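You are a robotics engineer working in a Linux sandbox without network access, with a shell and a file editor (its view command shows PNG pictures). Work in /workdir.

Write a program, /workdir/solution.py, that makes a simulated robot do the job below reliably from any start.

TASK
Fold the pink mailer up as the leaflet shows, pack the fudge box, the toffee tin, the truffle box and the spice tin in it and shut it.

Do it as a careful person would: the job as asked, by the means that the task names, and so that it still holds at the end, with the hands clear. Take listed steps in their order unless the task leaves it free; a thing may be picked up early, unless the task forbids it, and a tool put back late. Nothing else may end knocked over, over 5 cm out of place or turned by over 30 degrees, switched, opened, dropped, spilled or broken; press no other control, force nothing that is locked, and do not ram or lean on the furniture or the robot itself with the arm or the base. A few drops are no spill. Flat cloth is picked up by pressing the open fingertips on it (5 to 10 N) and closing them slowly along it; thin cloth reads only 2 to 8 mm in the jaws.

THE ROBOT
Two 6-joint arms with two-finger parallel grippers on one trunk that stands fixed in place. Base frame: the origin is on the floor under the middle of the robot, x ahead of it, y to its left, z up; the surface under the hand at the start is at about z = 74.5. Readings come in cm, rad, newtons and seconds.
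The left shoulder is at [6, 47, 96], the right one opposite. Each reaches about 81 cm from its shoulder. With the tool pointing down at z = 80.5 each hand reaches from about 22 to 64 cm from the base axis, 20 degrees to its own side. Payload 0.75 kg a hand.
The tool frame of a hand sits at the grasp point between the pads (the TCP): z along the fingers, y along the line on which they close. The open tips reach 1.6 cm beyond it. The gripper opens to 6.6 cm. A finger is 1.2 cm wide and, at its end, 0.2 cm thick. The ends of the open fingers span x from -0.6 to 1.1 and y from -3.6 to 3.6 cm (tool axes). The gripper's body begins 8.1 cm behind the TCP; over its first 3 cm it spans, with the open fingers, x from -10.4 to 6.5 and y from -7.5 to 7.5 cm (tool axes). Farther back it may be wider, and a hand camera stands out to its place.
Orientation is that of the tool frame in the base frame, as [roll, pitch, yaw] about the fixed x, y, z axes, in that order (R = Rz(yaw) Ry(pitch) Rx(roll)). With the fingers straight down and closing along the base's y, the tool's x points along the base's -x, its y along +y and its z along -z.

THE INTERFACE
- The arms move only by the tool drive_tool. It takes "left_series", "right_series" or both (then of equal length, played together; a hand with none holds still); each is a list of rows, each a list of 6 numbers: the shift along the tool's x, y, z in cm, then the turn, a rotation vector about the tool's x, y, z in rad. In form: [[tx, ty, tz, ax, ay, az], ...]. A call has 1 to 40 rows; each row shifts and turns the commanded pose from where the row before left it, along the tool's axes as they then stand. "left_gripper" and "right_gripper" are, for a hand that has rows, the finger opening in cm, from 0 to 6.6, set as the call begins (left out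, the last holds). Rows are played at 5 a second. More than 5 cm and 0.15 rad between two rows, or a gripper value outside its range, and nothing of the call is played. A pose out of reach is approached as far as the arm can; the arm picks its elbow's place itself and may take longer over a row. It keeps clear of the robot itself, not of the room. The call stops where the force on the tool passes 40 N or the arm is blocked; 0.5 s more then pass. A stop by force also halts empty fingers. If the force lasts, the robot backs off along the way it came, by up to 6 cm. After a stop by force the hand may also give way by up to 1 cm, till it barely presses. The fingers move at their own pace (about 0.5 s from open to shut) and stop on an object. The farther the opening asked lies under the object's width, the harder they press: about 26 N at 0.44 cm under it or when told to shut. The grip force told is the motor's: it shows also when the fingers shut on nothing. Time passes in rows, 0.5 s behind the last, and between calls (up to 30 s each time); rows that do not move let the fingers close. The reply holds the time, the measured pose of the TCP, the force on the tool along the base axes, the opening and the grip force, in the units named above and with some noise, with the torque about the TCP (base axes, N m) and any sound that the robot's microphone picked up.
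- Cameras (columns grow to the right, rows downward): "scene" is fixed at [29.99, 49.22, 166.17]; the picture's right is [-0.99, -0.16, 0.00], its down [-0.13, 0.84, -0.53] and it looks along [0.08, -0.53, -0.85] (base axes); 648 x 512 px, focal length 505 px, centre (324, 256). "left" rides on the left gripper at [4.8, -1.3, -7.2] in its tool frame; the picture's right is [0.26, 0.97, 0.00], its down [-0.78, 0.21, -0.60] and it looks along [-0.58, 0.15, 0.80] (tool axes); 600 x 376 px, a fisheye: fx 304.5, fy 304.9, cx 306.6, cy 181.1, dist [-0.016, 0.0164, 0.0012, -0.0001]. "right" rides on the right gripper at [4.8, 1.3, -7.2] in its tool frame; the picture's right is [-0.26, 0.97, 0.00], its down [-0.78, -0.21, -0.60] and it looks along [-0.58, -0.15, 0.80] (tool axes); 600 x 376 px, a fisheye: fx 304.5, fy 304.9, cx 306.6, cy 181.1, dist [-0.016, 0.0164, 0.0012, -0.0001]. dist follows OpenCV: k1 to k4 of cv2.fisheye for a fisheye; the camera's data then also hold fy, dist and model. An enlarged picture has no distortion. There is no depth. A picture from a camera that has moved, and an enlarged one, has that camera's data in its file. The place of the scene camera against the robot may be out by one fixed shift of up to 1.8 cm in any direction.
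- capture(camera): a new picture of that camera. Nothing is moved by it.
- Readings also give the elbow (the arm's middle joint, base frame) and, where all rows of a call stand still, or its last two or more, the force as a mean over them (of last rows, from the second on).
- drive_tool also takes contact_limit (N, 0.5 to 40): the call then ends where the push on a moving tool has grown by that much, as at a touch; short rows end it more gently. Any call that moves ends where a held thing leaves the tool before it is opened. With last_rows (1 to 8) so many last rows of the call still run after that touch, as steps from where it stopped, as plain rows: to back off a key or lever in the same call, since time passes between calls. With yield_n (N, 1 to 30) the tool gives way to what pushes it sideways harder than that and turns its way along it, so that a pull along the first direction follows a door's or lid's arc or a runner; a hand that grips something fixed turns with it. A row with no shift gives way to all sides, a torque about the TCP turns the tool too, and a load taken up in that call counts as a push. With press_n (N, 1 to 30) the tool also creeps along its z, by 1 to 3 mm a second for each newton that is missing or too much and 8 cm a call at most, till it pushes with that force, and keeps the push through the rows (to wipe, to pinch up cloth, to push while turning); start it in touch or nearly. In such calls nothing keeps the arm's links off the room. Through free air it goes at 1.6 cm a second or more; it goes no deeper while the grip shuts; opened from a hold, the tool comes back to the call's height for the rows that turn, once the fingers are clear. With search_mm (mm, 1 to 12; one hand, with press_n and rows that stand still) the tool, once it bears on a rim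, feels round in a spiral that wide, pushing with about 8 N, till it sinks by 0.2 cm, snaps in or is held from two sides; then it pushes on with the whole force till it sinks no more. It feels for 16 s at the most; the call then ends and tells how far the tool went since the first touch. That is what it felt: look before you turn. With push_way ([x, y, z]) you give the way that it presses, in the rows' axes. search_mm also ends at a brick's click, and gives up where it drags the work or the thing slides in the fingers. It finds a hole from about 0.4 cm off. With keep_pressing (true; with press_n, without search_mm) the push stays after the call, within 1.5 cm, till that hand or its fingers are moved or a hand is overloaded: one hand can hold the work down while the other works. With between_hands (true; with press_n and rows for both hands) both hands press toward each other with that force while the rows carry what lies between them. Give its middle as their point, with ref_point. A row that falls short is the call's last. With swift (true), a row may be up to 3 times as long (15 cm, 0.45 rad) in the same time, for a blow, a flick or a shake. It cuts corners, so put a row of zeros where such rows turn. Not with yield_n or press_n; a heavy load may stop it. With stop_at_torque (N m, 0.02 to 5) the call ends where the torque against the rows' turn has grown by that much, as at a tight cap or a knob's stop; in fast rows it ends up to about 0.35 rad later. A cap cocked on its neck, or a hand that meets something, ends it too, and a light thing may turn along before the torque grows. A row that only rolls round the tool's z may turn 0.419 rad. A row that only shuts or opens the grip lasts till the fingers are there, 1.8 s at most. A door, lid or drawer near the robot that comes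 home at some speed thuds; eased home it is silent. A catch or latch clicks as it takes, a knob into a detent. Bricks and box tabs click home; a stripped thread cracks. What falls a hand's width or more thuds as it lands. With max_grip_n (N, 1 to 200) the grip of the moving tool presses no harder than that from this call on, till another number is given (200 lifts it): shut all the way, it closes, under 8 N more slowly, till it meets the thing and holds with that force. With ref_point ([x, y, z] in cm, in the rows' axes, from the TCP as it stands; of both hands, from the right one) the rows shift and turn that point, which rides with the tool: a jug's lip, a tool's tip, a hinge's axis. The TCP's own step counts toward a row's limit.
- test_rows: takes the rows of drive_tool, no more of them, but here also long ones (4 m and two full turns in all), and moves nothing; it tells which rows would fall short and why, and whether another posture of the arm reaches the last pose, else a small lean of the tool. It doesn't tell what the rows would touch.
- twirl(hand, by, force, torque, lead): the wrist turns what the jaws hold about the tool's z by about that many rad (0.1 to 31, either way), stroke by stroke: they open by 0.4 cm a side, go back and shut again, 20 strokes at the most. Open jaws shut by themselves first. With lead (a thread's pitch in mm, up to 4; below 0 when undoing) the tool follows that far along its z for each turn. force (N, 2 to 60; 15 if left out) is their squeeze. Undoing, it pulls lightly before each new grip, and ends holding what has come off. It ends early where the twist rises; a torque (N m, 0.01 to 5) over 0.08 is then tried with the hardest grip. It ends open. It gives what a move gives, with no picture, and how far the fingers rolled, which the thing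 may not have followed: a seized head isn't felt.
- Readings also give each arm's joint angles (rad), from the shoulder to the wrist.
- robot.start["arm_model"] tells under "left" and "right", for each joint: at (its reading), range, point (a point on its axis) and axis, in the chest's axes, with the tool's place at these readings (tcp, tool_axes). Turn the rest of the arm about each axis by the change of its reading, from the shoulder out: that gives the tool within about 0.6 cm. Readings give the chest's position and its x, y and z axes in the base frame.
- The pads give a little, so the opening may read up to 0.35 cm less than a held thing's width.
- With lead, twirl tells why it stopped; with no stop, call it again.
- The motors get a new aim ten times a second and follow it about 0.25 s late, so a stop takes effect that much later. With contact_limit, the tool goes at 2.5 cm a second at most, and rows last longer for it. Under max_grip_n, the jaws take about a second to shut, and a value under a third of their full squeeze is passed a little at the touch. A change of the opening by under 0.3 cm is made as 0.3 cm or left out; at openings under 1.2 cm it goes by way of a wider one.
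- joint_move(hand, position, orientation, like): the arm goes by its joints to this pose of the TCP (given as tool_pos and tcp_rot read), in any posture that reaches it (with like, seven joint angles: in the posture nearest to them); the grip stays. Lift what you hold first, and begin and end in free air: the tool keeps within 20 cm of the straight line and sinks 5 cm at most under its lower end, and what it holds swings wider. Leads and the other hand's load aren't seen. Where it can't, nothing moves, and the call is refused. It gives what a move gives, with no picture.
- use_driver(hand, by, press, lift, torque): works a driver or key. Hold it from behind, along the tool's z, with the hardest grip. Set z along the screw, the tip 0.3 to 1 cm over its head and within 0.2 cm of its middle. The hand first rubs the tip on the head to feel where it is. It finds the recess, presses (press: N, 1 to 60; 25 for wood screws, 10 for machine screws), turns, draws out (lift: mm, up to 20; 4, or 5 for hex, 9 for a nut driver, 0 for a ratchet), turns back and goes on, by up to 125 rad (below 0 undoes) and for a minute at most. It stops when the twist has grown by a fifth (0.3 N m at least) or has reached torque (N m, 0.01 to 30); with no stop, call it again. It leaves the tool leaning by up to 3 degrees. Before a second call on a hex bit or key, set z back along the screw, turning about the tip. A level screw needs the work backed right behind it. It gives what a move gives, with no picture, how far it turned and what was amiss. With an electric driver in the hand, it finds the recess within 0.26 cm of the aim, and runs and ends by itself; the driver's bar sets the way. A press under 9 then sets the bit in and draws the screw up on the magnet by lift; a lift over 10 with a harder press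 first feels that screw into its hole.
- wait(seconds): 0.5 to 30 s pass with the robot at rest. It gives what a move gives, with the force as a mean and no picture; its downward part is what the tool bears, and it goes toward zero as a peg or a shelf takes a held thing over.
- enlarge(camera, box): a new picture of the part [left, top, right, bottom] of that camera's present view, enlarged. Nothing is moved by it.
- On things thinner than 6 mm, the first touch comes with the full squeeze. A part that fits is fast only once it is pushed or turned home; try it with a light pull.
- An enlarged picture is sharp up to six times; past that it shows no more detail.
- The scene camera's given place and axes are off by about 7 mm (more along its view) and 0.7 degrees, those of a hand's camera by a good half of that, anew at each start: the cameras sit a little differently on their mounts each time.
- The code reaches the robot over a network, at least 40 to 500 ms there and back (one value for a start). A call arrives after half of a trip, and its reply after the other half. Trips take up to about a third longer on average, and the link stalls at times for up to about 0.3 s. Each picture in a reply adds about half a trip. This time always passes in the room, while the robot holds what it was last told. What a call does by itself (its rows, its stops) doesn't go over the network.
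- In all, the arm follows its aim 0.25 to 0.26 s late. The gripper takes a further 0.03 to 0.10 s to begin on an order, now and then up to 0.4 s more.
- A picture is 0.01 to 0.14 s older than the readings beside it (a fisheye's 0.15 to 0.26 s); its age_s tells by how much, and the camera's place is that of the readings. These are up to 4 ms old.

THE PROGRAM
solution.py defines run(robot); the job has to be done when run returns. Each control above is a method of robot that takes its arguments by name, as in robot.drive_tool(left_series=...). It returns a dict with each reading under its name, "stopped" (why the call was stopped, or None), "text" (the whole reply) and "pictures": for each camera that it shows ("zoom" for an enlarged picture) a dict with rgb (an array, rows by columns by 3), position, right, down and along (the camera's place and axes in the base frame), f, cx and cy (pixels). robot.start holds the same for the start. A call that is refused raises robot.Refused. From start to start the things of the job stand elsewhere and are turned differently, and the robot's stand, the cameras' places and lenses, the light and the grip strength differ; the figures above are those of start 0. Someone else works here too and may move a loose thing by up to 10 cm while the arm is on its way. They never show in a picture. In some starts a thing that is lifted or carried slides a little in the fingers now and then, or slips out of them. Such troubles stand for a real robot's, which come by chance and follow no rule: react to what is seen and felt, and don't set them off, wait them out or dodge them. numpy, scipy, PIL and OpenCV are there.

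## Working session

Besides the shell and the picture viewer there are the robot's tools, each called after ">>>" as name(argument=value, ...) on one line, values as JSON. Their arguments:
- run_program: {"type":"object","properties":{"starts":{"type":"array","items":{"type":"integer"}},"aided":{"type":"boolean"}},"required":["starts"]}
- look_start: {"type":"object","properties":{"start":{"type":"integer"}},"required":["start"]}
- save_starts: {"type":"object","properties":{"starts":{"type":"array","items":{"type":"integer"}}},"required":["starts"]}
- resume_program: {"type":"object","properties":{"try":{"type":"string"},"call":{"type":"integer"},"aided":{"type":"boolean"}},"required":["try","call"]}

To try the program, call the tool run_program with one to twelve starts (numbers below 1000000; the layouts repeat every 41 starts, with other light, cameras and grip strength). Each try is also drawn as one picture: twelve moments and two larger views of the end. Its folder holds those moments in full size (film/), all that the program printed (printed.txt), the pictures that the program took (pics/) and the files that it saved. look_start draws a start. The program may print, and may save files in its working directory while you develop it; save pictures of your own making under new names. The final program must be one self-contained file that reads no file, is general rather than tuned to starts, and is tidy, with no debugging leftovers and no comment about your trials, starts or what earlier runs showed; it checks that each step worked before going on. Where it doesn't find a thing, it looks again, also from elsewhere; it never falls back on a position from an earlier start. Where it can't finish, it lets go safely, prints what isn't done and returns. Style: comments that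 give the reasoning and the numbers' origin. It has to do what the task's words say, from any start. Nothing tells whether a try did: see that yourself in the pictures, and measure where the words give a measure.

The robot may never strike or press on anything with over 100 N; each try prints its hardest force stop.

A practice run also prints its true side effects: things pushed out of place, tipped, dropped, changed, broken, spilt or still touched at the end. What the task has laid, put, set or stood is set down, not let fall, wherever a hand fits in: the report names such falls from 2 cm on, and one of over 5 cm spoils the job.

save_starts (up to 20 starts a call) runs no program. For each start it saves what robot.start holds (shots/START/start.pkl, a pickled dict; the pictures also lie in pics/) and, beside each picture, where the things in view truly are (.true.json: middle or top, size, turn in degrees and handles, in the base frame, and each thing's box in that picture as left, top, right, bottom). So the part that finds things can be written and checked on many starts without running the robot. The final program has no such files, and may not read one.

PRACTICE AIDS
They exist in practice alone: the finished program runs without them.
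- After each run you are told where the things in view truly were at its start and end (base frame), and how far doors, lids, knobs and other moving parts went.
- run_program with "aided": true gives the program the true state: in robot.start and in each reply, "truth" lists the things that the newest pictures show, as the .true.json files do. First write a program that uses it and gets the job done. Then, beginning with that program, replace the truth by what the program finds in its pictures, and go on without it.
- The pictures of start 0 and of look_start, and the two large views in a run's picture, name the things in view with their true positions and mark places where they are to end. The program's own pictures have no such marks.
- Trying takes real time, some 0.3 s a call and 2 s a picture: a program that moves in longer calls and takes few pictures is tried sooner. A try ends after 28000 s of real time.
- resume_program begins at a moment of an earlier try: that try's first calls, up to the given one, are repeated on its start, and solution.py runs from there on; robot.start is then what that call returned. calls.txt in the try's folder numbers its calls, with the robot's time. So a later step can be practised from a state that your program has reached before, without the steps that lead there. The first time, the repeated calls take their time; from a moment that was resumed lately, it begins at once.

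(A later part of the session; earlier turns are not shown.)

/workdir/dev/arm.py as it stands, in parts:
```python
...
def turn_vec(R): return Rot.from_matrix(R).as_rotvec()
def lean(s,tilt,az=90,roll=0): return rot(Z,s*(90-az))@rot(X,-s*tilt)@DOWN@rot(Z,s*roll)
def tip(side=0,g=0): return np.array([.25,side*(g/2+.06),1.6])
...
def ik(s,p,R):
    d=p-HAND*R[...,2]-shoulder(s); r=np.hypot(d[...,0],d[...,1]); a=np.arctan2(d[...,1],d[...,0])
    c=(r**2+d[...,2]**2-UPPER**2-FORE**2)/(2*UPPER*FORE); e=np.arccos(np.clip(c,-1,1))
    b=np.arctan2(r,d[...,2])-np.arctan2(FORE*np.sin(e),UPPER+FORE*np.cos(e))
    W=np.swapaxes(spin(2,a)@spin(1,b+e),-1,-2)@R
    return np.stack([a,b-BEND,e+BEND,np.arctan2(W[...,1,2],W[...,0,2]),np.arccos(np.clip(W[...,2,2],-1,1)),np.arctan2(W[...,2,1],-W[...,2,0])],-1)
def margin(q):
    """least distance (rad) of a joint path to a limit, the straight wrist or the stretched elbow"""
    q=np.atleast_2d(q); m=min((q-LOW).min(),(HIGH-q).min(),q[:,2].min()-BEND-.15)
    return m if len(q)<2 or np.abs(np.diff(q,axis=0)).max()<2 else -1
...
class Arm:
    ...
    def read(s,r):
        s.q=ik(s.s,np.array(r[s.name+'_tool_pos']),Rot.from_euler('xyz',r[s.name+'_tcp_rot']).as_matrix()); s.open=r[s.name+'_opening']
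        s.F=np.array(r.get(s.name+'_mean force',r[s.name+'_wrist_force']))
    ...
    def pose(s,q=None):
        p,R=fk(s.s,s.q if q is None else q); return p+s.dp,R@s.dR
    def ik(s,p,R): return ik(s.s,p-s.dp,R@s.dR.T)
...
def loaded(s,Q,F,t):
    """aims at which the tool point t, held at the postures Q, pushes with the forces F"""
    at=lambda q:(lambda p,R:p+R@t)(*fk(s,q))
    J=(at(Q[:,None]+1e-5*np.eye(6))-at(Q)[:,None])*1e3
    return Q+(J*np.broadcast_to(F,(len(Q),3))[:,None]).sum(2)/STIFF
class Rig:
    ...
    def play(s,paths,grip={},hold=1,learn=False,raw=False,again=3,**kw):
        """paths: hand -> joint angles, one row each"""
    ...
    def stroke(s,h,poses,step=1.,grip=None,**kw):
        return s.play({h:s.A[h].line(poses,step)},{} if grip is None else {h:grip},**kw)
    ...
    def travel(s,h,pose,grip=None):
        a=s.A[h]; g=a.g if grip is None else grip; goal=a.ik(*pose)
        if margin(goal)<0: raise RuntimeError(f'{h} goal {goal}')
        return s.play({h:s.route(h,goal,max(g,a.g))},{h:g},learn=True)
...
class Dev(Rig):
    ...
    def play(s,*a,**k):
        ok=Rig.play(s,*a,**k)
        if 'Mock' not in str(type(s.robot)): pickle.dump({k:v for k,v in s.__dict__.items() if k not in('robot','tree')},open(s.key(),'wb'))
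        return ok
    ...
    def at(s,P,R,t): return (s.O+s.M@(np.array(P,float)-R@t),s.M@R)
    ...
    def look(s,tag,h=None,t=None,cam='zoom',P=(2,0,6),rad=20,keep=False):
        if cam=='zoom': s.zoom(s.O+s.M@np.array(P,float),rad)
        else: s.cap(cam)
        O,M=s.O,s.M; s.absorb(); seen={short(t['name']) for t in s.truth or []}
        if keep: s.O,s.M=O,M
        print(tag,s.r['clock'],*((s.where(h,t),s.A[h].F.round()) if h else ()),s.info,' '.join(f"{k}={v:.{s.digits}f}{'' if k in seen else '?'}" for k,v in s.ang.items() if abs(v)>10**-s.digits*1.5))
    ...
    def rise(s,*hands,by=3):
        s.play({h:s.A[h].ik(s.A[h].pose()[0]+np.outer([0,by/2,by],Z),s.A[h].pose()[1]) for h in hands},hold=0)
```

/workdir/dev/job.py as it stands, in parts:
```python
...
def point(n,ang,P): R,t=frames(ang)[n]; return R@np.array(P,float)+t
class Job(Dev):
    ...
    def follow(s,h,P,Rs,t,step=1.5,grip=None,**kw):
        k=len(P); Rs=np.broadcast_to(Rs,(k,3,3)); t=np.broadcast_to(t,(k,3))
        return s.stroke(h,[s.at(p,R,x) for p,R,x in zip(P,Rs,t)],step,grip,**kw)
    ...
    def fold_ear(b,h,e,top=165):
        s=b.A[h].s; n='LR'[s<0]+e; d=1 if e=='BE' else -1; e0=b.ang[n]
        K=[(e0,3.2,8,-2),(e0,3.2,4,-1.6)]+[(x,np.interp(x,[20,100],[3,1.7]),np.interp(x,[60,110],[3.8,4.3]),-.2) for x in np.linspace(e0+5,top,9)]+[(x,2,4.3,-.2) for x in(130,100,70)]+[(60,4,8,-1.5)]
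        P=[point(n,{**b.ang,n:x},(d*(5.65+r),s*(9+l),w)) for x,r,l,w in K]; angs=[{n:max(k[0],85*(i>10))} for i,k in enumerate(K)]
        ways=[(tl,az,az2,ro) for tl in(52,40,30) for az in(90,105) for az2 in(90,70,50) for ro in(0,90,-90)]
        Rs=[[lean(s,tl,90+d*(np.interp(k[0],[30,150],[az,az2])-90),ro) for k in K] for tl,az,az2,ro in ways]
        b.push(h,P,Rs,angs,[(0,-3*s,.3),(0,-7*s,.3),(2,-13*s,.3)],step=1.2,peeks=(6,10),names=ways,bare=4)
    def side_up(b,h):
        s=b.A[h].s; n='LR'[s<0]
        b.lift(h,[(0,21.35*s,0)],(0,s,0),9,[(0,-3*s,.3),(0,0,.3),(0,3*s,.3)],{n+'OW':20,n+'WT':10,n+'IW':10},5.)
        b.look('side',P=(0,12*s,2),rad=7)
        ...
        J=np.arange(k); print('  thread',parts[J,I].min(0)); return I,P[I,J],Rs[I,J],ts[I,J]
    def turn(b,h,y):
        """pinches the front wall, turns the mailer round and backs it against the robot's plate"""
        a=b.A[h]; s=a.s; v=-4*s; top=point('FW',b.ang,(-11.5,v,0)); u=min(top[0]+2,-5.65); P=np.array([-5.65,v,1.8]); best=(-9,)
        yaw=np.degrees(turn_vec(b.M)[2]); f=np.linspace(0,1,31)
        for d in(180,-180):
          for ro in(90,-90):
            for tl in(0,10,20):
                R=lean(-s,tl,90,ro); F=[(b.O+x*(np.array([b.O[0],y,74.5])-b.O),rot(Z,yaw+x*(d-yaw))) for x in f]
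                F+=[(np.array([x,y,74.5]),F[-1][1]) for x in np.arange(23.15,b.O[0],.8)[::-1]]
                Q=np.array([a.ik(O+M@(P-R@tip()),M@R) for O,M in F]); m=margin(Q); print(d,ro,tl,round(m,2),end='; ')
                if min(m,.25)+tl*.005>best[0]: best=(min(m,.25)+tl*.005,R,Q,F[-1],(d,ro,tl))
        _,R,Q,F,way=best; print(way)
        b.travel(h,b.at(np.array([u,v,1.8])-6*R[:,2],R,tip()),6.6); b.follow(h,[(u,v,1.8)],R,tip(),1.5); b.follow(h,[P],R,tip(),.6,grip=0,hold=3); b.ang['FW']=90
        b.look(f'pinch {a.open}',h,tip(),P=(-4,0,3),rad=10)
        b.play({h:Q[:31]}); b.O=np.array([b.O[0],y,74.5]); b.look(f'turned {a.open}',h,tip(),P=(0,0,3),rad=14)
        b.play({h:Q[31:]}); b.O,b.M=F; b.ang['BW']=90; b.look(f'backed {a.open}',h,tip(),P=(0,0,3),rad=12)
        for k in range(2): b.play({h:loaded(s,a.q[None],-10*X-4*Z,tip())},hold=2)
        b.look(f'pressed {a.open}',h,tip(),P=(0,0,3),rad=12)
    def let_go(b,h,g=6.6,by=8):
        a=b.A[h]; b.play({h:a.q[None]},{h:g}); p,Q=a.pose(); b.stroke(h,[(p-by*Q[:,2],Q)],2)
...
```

View /workdir/pics/a.png

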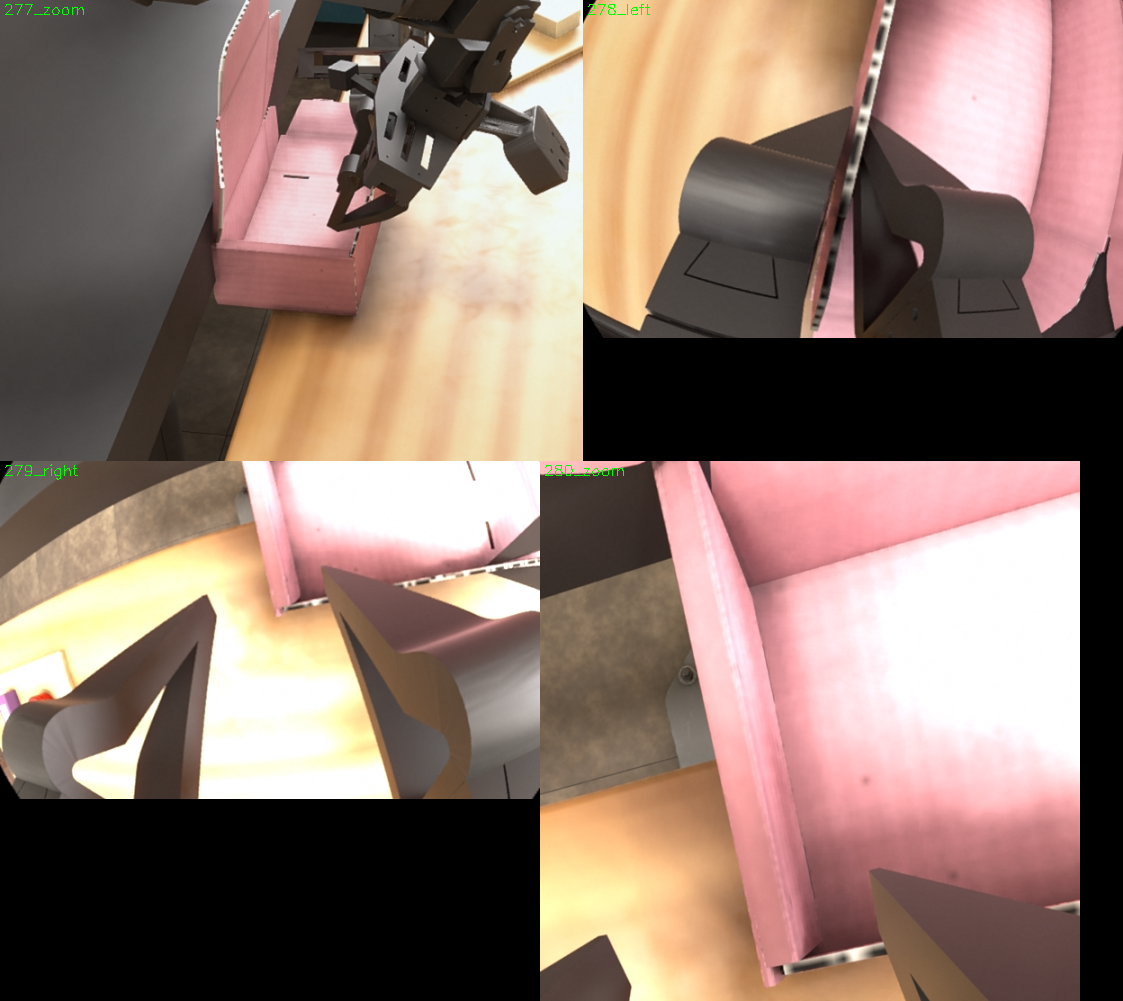

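```bash
cd /workdir; cat > /tmp/t.py <<'E'
import pickle,glob
for t in('363.3','366.3','368.5'):
    for f in glob.glob(f'/workdir/dev/states/{t}_*'):
        d=pickle.load(open(f,'rb')); print(t,[k for k in d['r'] if not k.startswith(('left','right','chest'))]); print([l[:110] for l in d['r']['text'].split('\n') if not l.startswith(('left_','right_','chest'))])
print([t for t in d['truth'] if 'mailer' in t['name']][:3])
E
tools/py /tmp/t.py; ls runs/073_start5; grep -il "sound\|click\|heard" runs/*/printed.txt | head
```

```text
363.3 ['stopped', 'text', 'clock', 'stops so far', 'truth', 'pictures']
['clock: 363.3', "right joints allow a turn about the tool's z of: [2.443, -3.491]", 'stops so far: 1, the hardest at 44 N']
366.3 ['stopped', 'text', 'clock', 'stops so far', 'truth', 'pictures']
['clock: 366.3', "right joints allow a turn about the tool's z of: [2.269, -3.665]", 'stops so far: 1, the hardest at 44 N']
368.5 ['stopped', 'text', 'clock', 'stops so far', 'truth', 'pictures']
['clock: 368.5', "right joints allow a turn about the tool's z of: [2.269, -3.665]", 'stops so far: 1, the hardest at 44 N']
[{'name': 'pink mailer', 'centre': [23.3, 1.2, 74.7], 'size': [18.6, 11.3, 0.3], 'yaw': 89.0, 'tilt': 0, 'foot_top_z': [74.5, 74.8]}, {'name': 'pink mailer inside', 'top': [22.9, 1.2, 74.8], 'size': [14.2, 8.6], 'yaw': 89.0}, {'name': 'pink mailer left inner wall', 'centre': [23.2, -7.3, 77.8], 'handles': [[23.2, -7.0, 75.8]], 'moves': 'turns', 'axis': [-1.0, 0.01, 0.0], 'pivot': [23.2, -7.6, 80.7], 'now': 103.6, 'shut_open': [90.0, 0.0]}]
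calls.txt
film
film.png
pics
printed.txt
solution.py
```

```bash
cd /workdir; cat > /tmp/t.py <<'E'
import pickle,glob
for f in glob.glob(f'/workdir/dev/states/366.3_*'):
    d=pickle.load(open(f,'rb')); print(d['r']['text'])
E
tools/py /tmp/t.py; cat > solution.py <<'E'
import sys; sys.path.insert(0,'/workdir/dev')
from job import *
def run(robot):
    b=Job(robot); b.digits=1; h='right'; a=b.A[h]; t=tip()
    R=rot(X,-20)@rot(Y,-35)@DOWN@rot(Z,180)
    b.travel(h,b.at((-1,8.7,9),R,t),0); b.follow(h,[(-1,8.7,6.5)],R,t,.8); q=a.q.copy()
    for F in(8,16,24,30):
        b.play({h:loaded(a.s,a.q[None],-F*Z,t)},hold=2); b.look(f'{F}',h,t,P=(0,9,4),rad=7,keep=True)
    b.rise(h); b.look('off',P=(0,9,4),rad=7)
E
```

```text
clock: 366.3
left_tool_pos: [28.92, 7.89, 78.11]
left_tcp_rot: [-3.133, -0.595, -1.552]
left_wrist_force: [0.5, -0.3, 0.2]
left_torque: [0.18, 0.09, -0.06]
left_opening: 0.2
left_gripper_force: 26.1
left_joint angles: [0.892, 0.489, 0.0, 2.07, 1.337, 0.356, 1.25]
left_elbow: [18.2, 31.9, 119.71]
right_tool_pos: [24.85, -8.0, 79.02]
right_tcp_rot: [3.124, -0.52, -3.134]
right_wrist_force: [-8.4, -10.5, 9.7]
right_torque: [0.24, -0.06, -0.13]
right_opening: 1.16
right_gripper_force: 5.4
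right_joint angles: [0.932, 0.724, 0.0, 1.496, 0.442, 1.269, 0.721]
right_elbow: [20.52, -27.48, 114.49]
right joints allow a turn about the tool's z of: [2.269, -3.665]
chest position: [-0.02, 0.01, 96.01]
chest axes: [[1.0, 0.0, 0.0001], [0.0, 1.0, 0.0], [-0.0001, 0.0, 1.0]]
stops so far: 1, the hardest at 44 N
```

>>> resume_program(try="073_start5", call=221, aided=true)

```text
start 5: the program ran to its end; ended at 385 s after 13 calls; force stops 1, the hardest at 42 N; side effects: gift front is still touched; gift back is still touched; gift right back ear is still touched; picture: runs/075_start5/film.png
truly, at the start (base frame, cm): pink mailer middle [33.4, -2.4, 74.6], turned -93.0 degrees; fudge box middle [41.5, 40.4, 76.3], turned 143.0 degrees; pink mailer inside top [33.8, -2.4, 74.8], turned -93.0 degrees; toffee tin middle [35.6, 33.6, 76.3], turned 132.0 degrees; truffle box middle [34.4, -45.9, 76.3], turned 6.0 degrees; spice tin middle [34.0, -36.9, 76.3], turned -5.0 degrees; pink mailer left outer wall middle [34.2, 9.8, 74.6], turned to -0.0 degrees (shut 90.0, open 0.0); pink mailer left wall top middle [34.4, 13.1, 74.6], turned to 0.0 degrees (shut 90.0, open 0.0); pink mailer left inner wall middle [34.6, 16.2, 74.6], turned to 0.0 degrees (shut 90.0, open 0.0); pink mailer left front ear middle [25.7, 9.6, 74.6], turned to -0.0 degrees (shut 90.0, open 0.0); pink mailer left back ear middle [42.5, 8.6, 74.6], turned to 0.0 degrees (shut 90.0, open 0.0); pink mailer right inner wall middle [32.3, -21.0, 74.6], turned to 0.0 degrees (shut 90.0, open 0.0); pink mailer right wall top middle [32.5, -17.8, 74.6], turned to 0.0 degrees (shut 90.0, open 0.0); pink mailer front wall middle [24.9, -1.9, 74.6], turned to 0.0 degrees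 (shut 90.0, open 0.0); pink mailer back wall middle [42.0, -2.9, 74.6], turned to -0.0 degrees (shut 90.0, open 0.0); pink mailer right outer wall middle [32.7, -14.6, 74.6], turned to -0.0 degrees (shut 90.0, open 0.0)
truly, at the end (base frame, cm): pink mailer middle [23.3, 1.1, 74.7], turned 89.0 degrees; fudge box middle [41.5, 40.4, 76.3], turned 143.0 degrees; pink mailer inside top [22.9, 1.1, 74.8], turned 89.0 degrees; toffee tin middle [35.6, 33.6, 76.3], turned 132.0 degrees; truffle box middle [34.4, -45.9, 76.3], turned 6.0 degrees; spice tin middle [34.0, -36.9, 76.3], turned -5.0 degrees; pink mailer right front ear middle [29.0, 12.5, 77.4], turned to 0.5 degrees (shut 90.0, open 0.0); pink mailer left wall top middle [23.2, -7.9, 80.6], turned to 70.5 degrees (shut 90.0, open 0.0); pink mailer left lid wing middle [19.0, -9.0, 85.9], turned to 19.0 degrees (shut 90.0, open 0.0); pink mailer front wall middle [28.9, 1.1, 77.6], turned to 91.5 degrees (shut 90.0, open 0.0); pink mailer left inner wall middle [23.2, -7.3, 77.8], turned to 104.5 degrees (shut 90.0, open 0.0); pink mailer left outer wall middle [23.2, -8.2, 77.6], turned to 89.6 degrees (shut 90.0, open 0.0); pink mailer right outer wall middle [23.5, 13.4, 74.7], turned to 0.9 degrees (shut 90.0, open 0.0); pink mailer right wall top middle [23.5, 16.6, 74.8], turned to -0.2 degrees (shut 90.0, open 0.0); pink mailer lid middle [18.4, 1.2, 85.9], turned to 8.5 degrees (shut 90.0, open 0.0); pink mailer right back ear middle [17.7, 12.7, 77.4], turned to -2.8 degrees (shut 90.0, open 0.0)
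truly, parts that move: pink mailer left outer wall turns from 90 (shut) to 0 (open) degrees: -0 at the start, -0 to 89.6 on the way, 89.6 at the end; pink mailer left wall top turns from 90 (shut) to 0 (open) degrees: 0 at the start, 0 to 70.6 on the way, 70.5 at the end; pink mailer left inner wall turns from 90 (shut) to 0 (open) degrees: 0 at the start, 0 to 105.3 on the way, 104.5 at the end; pink mailer left front ear turns from 90 (shut) to 0 (open) degrees: -0 at the start, -0 to -0 on the way, -0 at the end; pink mailer left back ear turns from 90 (shut) to 0 (open) degrees: 0 at the start, 0 to 0 on the way, 0 at the end; pink mailer right inner wall turns from 90 (shut) to 0 (open) degrees: 0 at the start, 0 to 0.2 on the way, 0.2 at the end; pink mailer right wall top turns from 90 (shut) to 0 (open) degrees: 0 at the start, -0.2 to 0 on the way, -0.2 at the end; pink mailer front wall turns from 90 (shut) to 0 (open) degrees: 0 at the start, 0 to 91.5 on the way, 91.5 at the end
8 378.3 [-1.06  8.99  6.25] [ 6.  7. 12.] [[23.3, 1.2, 74.7] yaw 179 tilt 0] FW=91.5 BW=86.7? LID=8.5 TF=-0.4? LOW=89.6 LWT=70.3 LIW=105.0 LBE=89.5? LFE=89.5? LWG=19.3 ROW=0.9 RWT=-0.2 RIW=0.2? RBE=-3.2 RFE=0.5
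16 380.0 [-1.07  9.02  6.23] [ 6.  8. 23.] [[23.3, 1.2, 74.7] yaw 179 tilt 0] FW=91.5 BW=86.7? LID=8.5 TF=-0.4? LOW=89.6 LWT=70.5 LIW=104.8 LBE=89.5? LFE=89.5? LWG=19.3 ROW=0.9 RWT=-0.2 RIW=0.2? RBE=-3.0 RFE=0.5
24 381.6 [-1.07  9.04  6.24] [ 9. 13. 32.] [[23.3, 1.1, 74.7] yaw 179 tilt 0] FW=91.5 BW=86.7? LID=8.5 TF=-0.4? LOW=89.6 LWT=70.6 LIW=104.6 LBE=89.5? LFE=89.5? LWG=19.3 ROW=0.9 RWT=-0.2 RIW=0.2? RBE=-2.8 RFE=0.5
   NOTE 383.0 ['stopped in row 2 (right hand): the force on the tool passed its limit at 42 N (the readings are from after the stop); the commanded pose is now the measured one']
30 383.0 [-1.05  9.03  6.25] [1. 0. 2.] [[23.3, 1.1, 74.7] yaw 179 tilt 0] FW=91.5 BW=86.7? LID=8.5 TF=-0.4? LOW=89.6 LWT=70.4 LIW=104.7 LBE=89.5? LFE=89.5? LWG=19.3 ROW=0.9 RWT=-0.2 RIW=0.2? RBE=-2.9 RFE=0.5
off 384.7 [[23.3, 1.1, 74.7] yaw 179 tilt 0] FW=91.5 BW=86.7? LID=8.5 TF=-0.4? LOW=89.6 LWT=70.5 LIW=104.5 LBE=89.5? LFE=89.5? LWG=19.0 ROW=0.9 RWT=-0.2 RIW=0.2? RBE=-2.8 RFE=0.5
```

```bash
cd /workdir; cat > solution.py <<'E'
import sys; sys.path.insert(0,'/workdir/dev')
from job import *
def run(robot):
    b=Job(robot); b.digits=1; h='right'; a=b.A[h]; t=tip()
    R=rot(Y,-30)@DOWN@rot(Z,180); tell=lambda k:b.look(f'{k} {a.open}',h,t,P=(0,9,4),rad=7,keep=True)
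    b.travel(h,b.at((-5,8.8,8),R,t),4); b.follow(h,[(-1,8.8,1.3)],R,t,1.2); tell('down')
    b.play({h:a.q[None]},{h:0},hold=5); tell('shut')
    b.play({h:loaded(a.s,a.q[None],6*Z,t)},hold=3); tell('pull')
    b.play({h:loaded(a.s,a.q[None],-12*Z,t)},hold=3); tell('push')
    b.let_go(h,4); tell('off'); b.play({'left':b.A['left'].q[None]},{'left':3},hold=5); tell('free')
E
```

```text
(no output)
```

>>> resume_program(try="073_start5", call=221, aided=true)

```text
start 5: the program ran to its end; ended at 389 s after 15 calls; force stops 0; side effects: gift right back ear is still touched; picture: runs/076_start5/film.png
truly, at the start (base frame, cm): pink mailer middle [33.4, -2.4, 74.6], turned -93.0 degrees; fudge box middle [41.5, 40.4, 76.3], turned 143.0 degrees; pink mailer inside top [33.8, -2.4, 74.8], turned -93.0 degrees; toffee tin middle [35.6, 33.6, 76.3], turned 132.0 degrees; truffle box middle [34.4, -45.9, 76.3], turned 6.0 degrees; spice tin middle [34.0, -36.9, 76.3], turned -5.0 degrees; pink mailer left outer wall middle [34.2, 9.8, 74.6], turned to -0.0 degrees (shut 90.0, open 0.0); pink mailer left wall top middle [34.4, 13.1, 74.6], turned to 0.0 degrees (shut 90.0, open 0.0); pink mailer left inner wall middle [34.6, 16.2, 74.6], turned to 0.0 degrees (shut 90.0, open 0.0); pink mailer left front ear middle [25.7, 9.6, 74.6], turned to -0.0 degrees (shut 90.0, open 0.0); pink mailer left back ear middle [42.5, 8.6, 74.6], turned to 0.0 degrees (shut 90.0, open 0.0); pink mailer right inner wall middle [32.3, -21.0, 74.6], turned to 0.0 degrees (shut 90.0, open 0.0); pink mailer right wall top middle [32.5, -17.8, 74.6], turned to 0.0 degrees (shut 90.0, open 0.0); pink mailer front wall middle [24.9, -1.9, 74.6], turned to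 0.0 degrees (shut 90.0, open 0.0); pink mailer back wall middle [42.0, -2.9, 74.6], turned to -0.0 degrees (shut 90.0, open 0.0); pink mailer right outer wall middle [32.7, -14.6, 74.6], turned to -0.0 degrees (shut 90.0, open 0.0)
truly, at the end (base frame, cm): pink mailer middle [23.6, 1.2, 74.6], turned 90.0 degrees; fudge box middle [41.5, 40.4, 76.3], turned 143.0 degrees; pink mailer inside top [23.2, 1.2, 74.8], turned 90.0 degrees; toffee tin middle [35.6, 33.6, 76.3], turned 132.0 degrees; truffle box middle [34.4, -45.9, 76.3], turned 6.0 degrees; spice tin middle [34.0, -36.9, 76.3], turned -5.0 degrees; pink mailer right front ear middle [29.6, 12.7, 77.4], turned to 0.5 degrees (shut 90.0, open 0.0); pink mailer front wall middle [29.6, 1.2, 77.5], turned to 82.7 degrees (shut 90.0, open 0.0); pink mailer left wall top middle [23.6, -7.8, 80.5], turned to 76.9 degrees (shut 90.0, open 0.0); pink mailer left front ear middle [27.1, -7.8, 77.7], turned to 89.8 degrees (shut 90.0, open 0.0); pink mailer right outer wall middle [23.7, 13.5, 74.7], turned to 0.2 degrees (shut 90.0, open 0.0); pink mailer left inner wall middle [23.6, -7.4, 77.8], turned to 102.2 degrees (shut 90.0, open 0.0); pink mailer left outer wall middle [23.6, -8.1, 77.6], turned to 89.6 degrees (shut 90.0, open 0.0); pink mailer right wall top middle [23.7, 16.7, 74.7], turned to -0.2 degrees (shut 90.0, open 0.0); pink mailer left lid wing middle [18.9, -9.0, 85.9], turned to 18.9 degrees (shut 90.0, open 0.0); pink mailer right back ear middle [17.7, 12.7, 77.4], turned to -2.7 degrees (shut 90.0, open 0.0)
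truly, parts that move: pink mailer left outer wall turns from 90 (shut) to 0 (open) degrees: -0 at the start, -0 to 90.4 on the way, 89.6 at the end; pink mailer left wall top turns from 90 (shut) to 0 (open) degrees: 0 at the start, 0 to 76.9 on the way, 76.9 at the end; pink mailer left inner wall turns from 90 (shut) to 0 (open) degrees: 0 at the start, 0 to 109.8 on the way, 102.2 at the end; pink mailer left front ear turns from 90 (shut) to 0 (open) degrees: -0 at the start, -0 to 89.8 on the way, 89.8 at the end; pink mailer left back ear turns from 90 (shut) to 0 (open) degrees: 0 at the start, 0 to 0 on the way, 0 at the end; pink mailer right inner wall turns from 90 (shut) to 0 (open) degrees: 0 at the start, 0 to 0.2 on the way, 0.2 at the end; pink mailer right wall top turns from 90 (shut) to 0 (open) degrees: 0 at the start, -0.2 to 0 on the way, -0.2 at the end; pink mailer front wall turns from 90 (shut) to 0 (open) degrees: 0 at the start, 0 to 91.5 on the way, 82.7 at the end
down 4.0 377.2 [-1.12  8.2   2.54] [ 2.  3. 17.] [[23.4, 1.2, 74.7] yaw 179 tilt 0] FW=91.4 BW=89.7 LID=10.0? TF=-0.4? LOW=89.6 LWT=70.2 LIW=105.1 LBE=89.5? LFE=89.5? LWG=19.3 ROW=0.6 RWT=-0.2 RIW=0.2? RBE=-3.2 RFE=0.5
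shut 0.99 379.4 [-1.05  8.77  2.32] [-3. -7. -1.] [[23.6, 1.6, 74.7] yaw 178 tilt 0] FW=89.1 BW=89.4 LID=10.0? TF=-0.4? LOW=90.4 LWT=68.7 LIW=109.8 LBE=89.5? LFE=89.5? LWG=19.0 ROW=0.4 RWT=-0.2 RIW=0.2? RBE=-3.2 RFE=0.5
pull 0.87 381.1 [-1.06  8.97  2.38] [ 6.  6. -4.] [[23.5, 1.5, 74.7] yaw 178 tilt 1] FW=89.1 BW=88.7 LID=10.0? TF=-0.4? LOW=89.8 LWT=76.3 LIW=104.0 LBE=89.5? LFE=89.5? LWG=18.9 ROW=0.3 RWT=-0.2 RIW=0.2? RBE=-3.2 RFE=0.5
push 0.87 383.0 [-1.05  9.13  2.31] [ 6.  9. 17.] [[23.4, 1.3, 74.7] yaw 179 tilt 0] FW=89.1 BW=88.7 LID=10.0? TF=-0.4? LOW=89.8 LWT=76.2 LIW=104.0 LBE=89.5? LFE=89.5? LWG=18.9 ROW=0.3 RWT=-0.2 RIW=0.2? RBE=-3.2 RFE=0.5
off 3.97 386.3 [-5.27  9.48  8.99] [-2. -3. -6.] [[23.6, 1.2, 74.7] yaw 180 tilt 0] FW=91.3 BW=88.7? LID=10.0? TF=-0.4? LOW=89.7 LWT=76.8 LIW=102.3 LBE=89.5? LFE=89.5? LWG=18.9 ROW=0.2 RWT=-0.2 RIW=0.2 RBE=-2.2 RFE=0.5
free 3.97 388.5 [-5.36  9.36  9.22] [-3. -3. -6.] [[23.6, 1.2, 74.6] yaw 180 tilt 0] FW=82.7 BW=88.7? LID=10.0? TF=-0.4? LOW=89.6 LWT=76.9 LIW=102.2 LBE=89.5? LFE=89.8 LWG=18.9 ROW=0.2 RWT=-0.2 RIW=0.2? RBE=-2.7 RFE=0.5
```

```bash
cd /workdir; tail -3 runs/076_start5/calls.txt
cat > solution.py <<'E'
import sys; sys.path.insert(0,'/workdir/dev')
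from job import *
def run(robot):
    b=Job(robot); b.digits=1; h='right'; a=b.A[h]; t=tip()
    R=rot(X,-20)@rot(Y,-35)@DOWN@rot(Z,180)
    b.travel(h,b.at((-2.5,8.7,9),R,t),0); b.follow(h,[(-2.5,8.7,6.5)],R,t,.8); q=a.q.copy()
    for F in(6,12,18,24):
        b.play({h:loaded(a.s,a.q[None],-F*Z,t)},hold=2); b.look(f'{F}',h,t,P=(0,9,4),rad=7,keep=True)
    b.rise(h); b.look('off',P=(0,9,4),rad=7)
E
```

```text
234 386.5 s enlarge
235 388.5 s drive_tool
236 388.7 s enlarge
```

>>> resume_program(try="076_start5", call=234, aided=true)

```text
start 5: the program ran to its end; ended at 398 s after 13 calls; force stops 0; side effects: gift front is still touched; gift back is still touched; gift right back ear is still touched; picture: runs/077_start5/film.png
truly, at the start (base frame, cm): pink mailer middle [33.4, -2.4, 74.6], turned -93.0 degrees; fudge box middle [41.5, 40.4, 76.3], turned 143.0 degrees; pink mailer inside top [33.8, -2.4, 74.8], turned -93.0 degrees; toffee tin middle [35.6, 33.6, 76.3], turned 132.0 degrees; truffle box middle [34.4, -45.9, 76.3], turned 6.0 degrees; spice tin middle [34.0, -36.9, 76.3], turned -5.0 degrees; pink mailer left outer wall middle [34.2, 9.8, 74.6], turned to -0.0 degrees (shut 90.0, open 0.0); pink mailer left wall top middle [34.4, 13.1, 74.6], turned to 0.0 degrees (shut 90.0, open 0.0); pink mailer left inner wall middle [34.6, 16.2, 74.6], turned to 0.0 degrees (shut 90.0, open 0.0); pink mailer left front ear middle [25.7, 9.6, 74.6], turned to -0.0 degrees (shut 90.0, open 0.0); pink mailer left back ear middle [42.5, 8.6, 74.6], turned to 0.0 degrees (shut 90.0, open 0.0); pink mailer right inner wall middle [32.3, -21.0, 74.6], turned to 0.0 degrees (shut 90.0, open 0.0); pink mailer right wall top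 middle [32.5, -17.8, 74.6], turned to 0.0 degrees (shut 90.0, open 0.0); pink mailer front wall middle [24.9, -1.9, 74.6], turned to 0.0 degrees (shut 90.0, open 0.0); pink mailer back wall middle [42.0, -2.9, 74.6], turned to -0.0 degrees (shut 90.0, open 0.0); pink mailer right outer wall middle [32.7, -14.6, 74.6], turned to -0.0 degrees (shut 90.0, open 0.0)
truly, at the end (base frame, cm): pink mailer middle [23.5, 1.1, 74.7], turned 90.0 degrees; fudge box middle [41.5, 40.4, 76.3], turned 143.0 degrees; pink mailer inside top [23.1, 1.1, 74.8], turned 90.0 degrees; toffee tin middle [35.6, 33.6, 76.3], turned 132.0 degrees; truffle box middle [34.4, -45.9, 76.3], turned 6.0 degrees; spice tin middle [34.0, -36.9, 76.3], turned -5.0 degrees; pink mailer right front ear middle [29.1, 12.6, 77.5], turned to 0.5 degrees (shut 90.0, open 0.0); pink mailer left wall top middle [23.4, -7.9, 80.4], turned to 95.0 degrees (shut 90.0, open 0.0); pink mailer front wall middle [29.1, 1.1, 77.6], turned to 91.3 degrees (shut 90.0, open 0.0); pink mailer left outer wall middle [23.4, -8.2, 77.6], turned to 89.6 degrees (shut 90.0, open 0.0); pink mailer left inner wall middle [23.4, -7.6, 77.6], turned to 85.3 degrees (shut 90.0, open 0.0); pink mailer right outer wall middle [23.5, 13.4, 74.7], turned to 0.2 degrees (shut 90.0, open 0.0); pink mailer left lid wing middle [18.9, -9.1, 85.9], turned to 18.9 degrees (shut 90.0, open 0.0); pink mailer right wall top middle [23.6, 16.6, 74.7], turned to -0.2 degrees (shut 90.0, open 0.0); pink mailer right back ear middle [17.7, 12.6, 77.4], turned to -1.9 degrees (shut 90.0, open 0.0); pink mailer lid middle [18.2, 1.1, 85.9], turned to 9.4 degrees (shut 90.0, open 0.0)
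truly, parts that move: pink mailer left outer wall turns from 90 (shut) to 0 (open) degrees: -0 at the start, -0 to 90.4 on the way, 89.6 at the end; pink mailer left wall top turns from 90 (shut) to 0 (open) degrees: 0 at the start, 0 to 95.2 on the way, 95 at the end; pink mailer left inner wall turns from 90 (shut) to 0 (open) degrees: 0 at the start, 0 to 109.8 on the way, 85.3 at the end; pink mailer left front ear turns from 90 (shut) to 0 (open) degrees: -0 at the start, -0 to -0 on the way, -0 at the end; pink mailer left back ear turns from 90 (shut) to 0 (open) degrees: 0 at the start, 0 to 0 on the way, 0 at the end; pink mailer right inner wall turns from 90 (shut) to 0 (open) degrees: 0 at the start, 0 to 0.2 on the way, 0.2 at the end; pink mailer right wall top turns from 90 (shut) to 0 (open) degrees: 0 at the start, -0.2 to 0 on the way, -0.2 at the end; pink mailer front wall turns from 90 (shut) to 0 (open) degrees: 0 at the start, 0 to 91.5 on the way, 91.3 at the end
6 391.4 [-2.39  8.8   6.05] [3. 3. 7.] [[23.6, 1.2, 74.7] yaw 180 tilt 0] FW=91.3 BW=88.7? LID=10.0? TF=-0.4? LOW=89.6 LWT=79.7 LIW=99.5 LBE=89.5? LFE=89.5? LWG=18.9 ROW=0.2 RWT=-0.2 RIW=0.2 RBE=-2.0 RFE=0.5
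   NOTE 393.1 ['heard: click, click']
12 393.1 [-2.4   8.82  6.  ] [ 7.  7. 17.] [[23.5, 1.2, 74.7] yaw 180 tilt 0] FW=91.3 BW=88.7? LID=10.0? TF=-0.4? LOW=89.5 LWT=81.4 LIW=97.8 LBE=89.5? LFE=89.5? LWG=18.9 ROW=0.2 RWT=-0.2 RIW=0.2 RBE=-2.1 RFE=0.5
18 394.7 [-2.39  8.8   5.89] [ 5.  8. 22.] [[23.5, 1.2, 74.7] yaw 180 tilt 0] FW=91.3 BW=88.7? LID=10.0? TF=-0.4? LOW=89.5 LWT=92.1 LIW=87.9 LBE=89.5? LFE=89.5? LWG=18.9 ROW=0.2 RWT=-0.2 RIW=0.2 RBE=-2.0 RFE=0.5
24 396.3 [-2.38  8.83  5.84] [ 9. 11. 32.] [[23.5, 1.1, 74.7] yaw 180 tilt 0] FW=91.3 BW=88.7? LID=10.0? TF=-0.4? LOW=89.5 LWT=95.2 LIW=85.2 LBE=89.5? LFE=89.5? LWG=18.9 ROW=0.2 RWT=-0.2 RIW=0.2 RBE=-1.8 RFE=0.5
off 398.1 [[23.5, 1.1, 74.7] yaw 180 tilt 1] FW=91.3 BW=88.7? LID=9.4 TF=-0.4? LOW=89.6 LWT=95.0 LIW=85.3 LBE=89.5? LFE=89.5? LWG=18.9 ROW=0.2 RWT=-0.2 RIW=0.2? RBE=-1.9 RFE=0.5
```

```bash
cd /workdir; tail -2 runs/077_start5/calls.txt
python3 - <<'E'
s=open('/workdir/dev/job.py').read()
i=s.index("    def turn(b,h,y):"); j=s.index("    def let_go")
s=s[:i]+'''    def turn(b,h,goal,to):
        """pinches the front wall and turns the mailer"""
        a=b.A[h]; s=a.s; best=(-9,); yaw=np.degrees(turn_vec(b.M)[2]); f=np.linspace(0,1,31); d0=(to-yaw)%360
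        top=point('FW',b.ang,(-11.5,0,0)); u=min(top[0]+2,-5.65)
        for d in(d0,d0-360):
          for ro in(90,-90):
            for v in(-4,4):
                P=np.array([-5.65,v,2]); R=lean(1,0,90,ro); F=[(b.O+x*(np.r_[goal,74.5]-b.O),rot(Z,yaw+x*d)) for x in f]
                Q=np.array([a.ik(O+M@(P-R@tip()),M@R) for O,M in F]); m=margin(Q); print(int(d),ro,v,round(m,2),end='; ')
                if m>best[0]: best=(m,R,Q,F[-1],P)
        _,R,Q,F,P=best; P0=np.r_[u,P[1:]]
        b.travel(h,b.at(P0-6*R[:,2],R,tip()),6.6); b.follow(h,[P0],R,tip(),1.5); b.follow(h,[P],R,tip(),.6,grip=0,hold=3)
        b.play({h:Q}); b.O,b.M=F; b.let_go(h); b.look(f'turned',P=(0,0,3),rad=14)
    def slide(b,h,d):
        p,R=b.A[h].pose(); b.stroke(h,[(p+d,R)],1.); b.O=b.O+d
    def raise_side(b,h,s):
        K=np.array([(24,2.5,40),(23.5,.6,40),(20.5,.6,40),(19,1.6,40),(17.5,4,40),(15,7,40),(12.5,8.4,40),(11,8.6,40),(15,9,40),(19,9,40)])
        P=np.c_[0*K[:,0],K[:,0]*s,K[:,1]]; R=np.array([lean(s,x) for x in K[:,2]]); t=tip()
        b.travel(h,b.at(P[0],R[0],t),0); j=1
        for k in(5,7,9):
            assert b.follow(h,P[j:k+1],R[j:k+1],t,1.); j=k+1; b.look(f'{k}',h,t,P=(0,12*s,4),rad=9,keep=k<9)
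'''+s[j:]
open('/workdir/dev/job.py','w').write(s)
E
cat > solution.py <<'E'
import sys; sys.path.insert(0,'/workdir/dev')
from job import *
def run(robot):
    b=Job(robot); b.travel('right',(np.array([35,-35,97.]),DOWN)); b.slide('left',np.array([12,-1,0.])); b.let_go('left'); b.look('out',P=(0,0,3),rad=14)
    b.ang.update(BW=87,FW=87); b.turn('left',(35,0),0); b.ang.update(BW=87,FW=87)
    b.fold_ear('right','BE'); b.fold_ear('right','FE'); b.side_up('right'); b.raise_side('right',-1)
E
```

```text
246 398.1 s drive_tool
247 398.3 s enlarge
```

>>> resume_program(try="077_start5", call=246, aided=true)

```text
start 5: the program crashed; ended at 466 s after 27 calls; force stops 1, the hardest at 40 N; side effects: gift right dust is still touched; gift left dust is still touched; gift left side is still touched; picture: runs/078_start5/film.png
truly, at the start (base frame, cm): pink mailer middle [33.4, -2.4, 74.6], turned -93.0 degrees; fudge box middle [41.5, 40.4, 76.3], turned 143.0 degrees; pink mailer inside top [33.8, -2.4, 74.8], turned -93.0 degrees; toffee tin middle [35.6, 33.6, 76.3], turned 132.0 degrees; truffle box middle [34.4, -45.9, 76.3], turned 6.0 degrees; spice tin middle [34.0, -36.9, 76.3], turned -5.0 degrees; pink mailer left outer wall middle [34.2, 9.8, 74.6], turned to -0.0 degrees (shut 90.0, open 0.0); pink mailer left wall top middle [34.4, 13.1, 74.6], turned to 0.0 degrees (shut 90.0, open 0.0); pink mailer left inner wall middle [34.6, 16.2, 74.6], turned to 0.0 degrees (shut 90.0, open 0.0); pink mailer left front ear middle [25.7, 9.6, 74.6], turned to -0.0 degrees (shut 90.0, open 0.0); pink mailer left back ear middle [42.5, 8.6, 74.6], turned to 0.0 degrees (shut 90.0, open 0.0); pink mailer right inner wall middle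 [32.3, -21.0, 74.6], turned to 0.0 degrees (shut 90.0, open 0.0); pink mailer right wall top middle [32.5, -17.8, 74.6], turned to 0.0 degrees (shut 90.0, open 0.0); pink mailer front wall middle [24.9, -1.9, 74.6], turned to 0.0 degrees (shut 90.0, open 0.0); pink mailer back wall middle [42.0, -2.9, 74.6], turned to -0.0 degrees (shut 90.0, open 0.0); pink mailer right outer wall middle [32.7, -14.6, 74.6], turned to -0.0 degrees (shut 90.0, open 0.0)
truly, at the end (base frame, cm): pink mailer middle [34.8, 4.0, 74.7], turned -105.0 degrees; fudge box middle [41.5, 40.4, 76.3], turned 143.0 degrees; pink mailer inside top [35.2, 3.9, 74.9], turned -105.0 degrees; toffee tin middle [35.6, 33.6, 76.3], turned 132.0 degrees; truffle box middle [34.4, -45.9, 76.3], turned 6.0 degrees; spice tin middle [34.0, -36.9, 76.3], turned -5.0 degrees; pink mailer left outer wall middle [37.3, 13.0, 77.6], turned to 89.5 degrees (shut 90.0, open 0.0); pink mailer left inner wall middle [37.1, 12.3, 77.6], turned to 85.4 degrees (shut 90.0, open 0.0); pink mailer left back ear middle [40.3, 11.8, 77.5], turned to 89.5 degrees (shut 90.0, open 0.0); pink mailer right back ear middle [37.5, -8.7, 77.4], turned to -5.6 degrees (shut 90.0, open 0.0); pink mailer right outer wall middle [31.6, -7.9, 74.7], turned to 0.3 degrees (shut 90.0, open 0.0); pink mailer left wall top middle [37.3, 12.6, 80.5], turned to 93.9 degrees (shut 90.0, open 0.0); pink mailer right wall top middle [30.7, -11.0, 74.8], turned to -0.2 degrees (shut 90.0, open 0.0); pink mailer left front ear middle [34.2, 13.5, 77.5], turned to 89.5 degrees (shut 90.0, open 0.0); pink mailer right inner wall middle [29.9, -14.0, 74.8], turned to 0.2 degrees (shut 90.0, open 0.0); pink mailer right front ear middle [26.4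, -5.6, 77.6], turned to 0.5 degrees (shut 90.0, open 0.0)
truly, parts that move: pink mailer left outer wall turns from 90 (shut) to 0 (open) degrees: -0 at the start, -0 to 89.7 on the way, 89.5 at the end; pink mailer left wall top turns from 90 (shut) to 0 (open) degrees: 0 at the start, 0 to 95.2 on the way, 93.9 at the end; pink mailer left inner wall turns from 90 (shut) to 0 (open) degrees: 0 at the start, 0 to 102.3 on the way, 85.4 at the end; pink mailer left front ear turns from 90 (shut) to 0 (open) degrees: -0 at the start, -0 to 89.5 on the way, 89.5 at the end; pink mailer left back ear turns from 90 (shut) to 0 (open) degrees: 0 at the start, 0 to 89.5 on the way, 89.5 at the end; pink mailer right inner wall turns from 90 (shut) to 0 (open) degrees: 0 at the start, 0 to 0.2 on the way, 0.2 at the end; pink mailer right wall top turns from 90 (shut) to 0 (open) degrees: 0 at the start, -0.2 to 0 on the way, -0.2 at the end; pink mailer front wall turns from 90 (shut) to 0 (open) degrees: 0 at the start, 0 to 91.3 on the way, 89.7 at the end
180 90 4 -0.15; -180 -90 -4 -1; -180 -90 4 -1; turned 427.8 [[35.2, -0.9, 74.6] yaw -4 tilt 0] FW=89.7 BW=88.2 LID=10.1 TF=-0.4 LOW=89.5 LWT=93.9 LIW=85.4 LBE=89.5? LFE=89.5? LWG=18.9? RWT=-0.2? RIW=0.2? RBE=-3.3? RFE=0.5
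  plan 3 [0.24 1.92 4.47] hold ((2, 13, 0.3), 33, 100, 45) [3.07 4.96 6.69] 17.5
  way (52, 90, 70, 0)
6 [83] 446.9 [ 1.8  -9.61  2.29] [5. 2. 1.] [[33.3, 0.9, 74.6] yaw -19 tilt 0] FW=87.0? BW=87.0? LID=10.1? TF=-0.4? LOW=89.5 LWT=93.9 LIW=85.4 LBE=89.5 LFE=89.5? LWG=18.9 RWT=-0.2 RIW=0.2 RBE=-2.3 RFE=0.5?
10 [165] 449.7 [ 3.96 -4.8   1.77] [-8. -7.  5.] [[33.0, 2.6, 74.6] yaw -23 tilt 0] FW=87.0? BW=88.8 LID=10.8 TF=-0.4? LOW=89.5 LWT=93.9 LIW=85.4 LBE=89.5 LFE=89.5? LWG=18.9 RWT=-0.2? RIW=0.2? RBE=-3.2 RFE=0.5?
14 [85] 453.1 [  7.93 -15.76   4.5 ] [ 8.  6. -9.] [[32.9, 2.6, 74.6] yaw -24 tilt 0] FW=87.0? BW=88.8? LID=10.8? TF=-0.4? LOW=89.5 LWT=93.9 LIW=85.4 LBE=89.5 LFE=89.5? LWG=18.9 RWT=-0.2 RIW=0.2 RBE=-3.2 RFE=0.5?
  plan 46 [-0.53 -0.4  -0.37] hold ((2, 13, 0.3), 33, 100, 45) [2.92 4.96 5.41] 14.4
  way (30, 105, 90, 90)
   NOTE 458.1 ["right hand out of reach, approached as far as the arm can: row 17 (row 17: the arm would meet the robot's body; short by 0.4 cm and 0.017 rad)"]
6 [85] 462.6 [  5.69 -13.35   1.96] [-6. -8.  5.] [[33.1, 3.0, 74.6] yaw -22 tilt 0] FW=87.0? BW=88.8? LID=10.8? TF=-0.4? LOW=89.5 LWT=93.9 LIW=85.4 LBE=89.5 LFE=89.5? LWG=18.9 RWT=-0.2 RIW=0.2 RBE=-5.6 RFE=85.2?
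   NOTE 465.4 ['stopped in row 9 (right hand): the force on the tool passed its limit at 40 N (the readings are from after the stop); the commanded pose is now the measured one']
Traceback (most recent call last):
  File "solution.py", line 6, in run
    b.fold_ear('right','BE'); b.fold_ear('right','FE'); b.side_up('right'); b.raise_side('right',-1)
                              ~~~~~~~~~~^^^^^^^^^^^^^^
  File "/workdir/dev/job.py", line 170, in fold_ear
    b.push(h,P,Rs,angs,[(0,-3*s,.3),(0,-7*s,.3),(2,-13*s,.3)],step=1.2,peeks=(6,10),names=ways,bare=4)
    ~~~~~~^^^^^^^^^^^^^^^^^^^^^^^^^^^^^^^^^^^^^^^^^^^^^^^^^^^^^^^^^^^^^^^^^^^^^^^^^^^^^^^^^^^^^^^^^^^^
  File "/workdir/dev/job.py", line 154, in push
    assert b.follow(h,P[j:k+1],R[j:k+1],t[j:k+1],step); j=k+1
           ~~~~~~~~^^^^^^^^^^^^^^^^^^^^^^^^^^^^^^^^^^^
AssertionError
```

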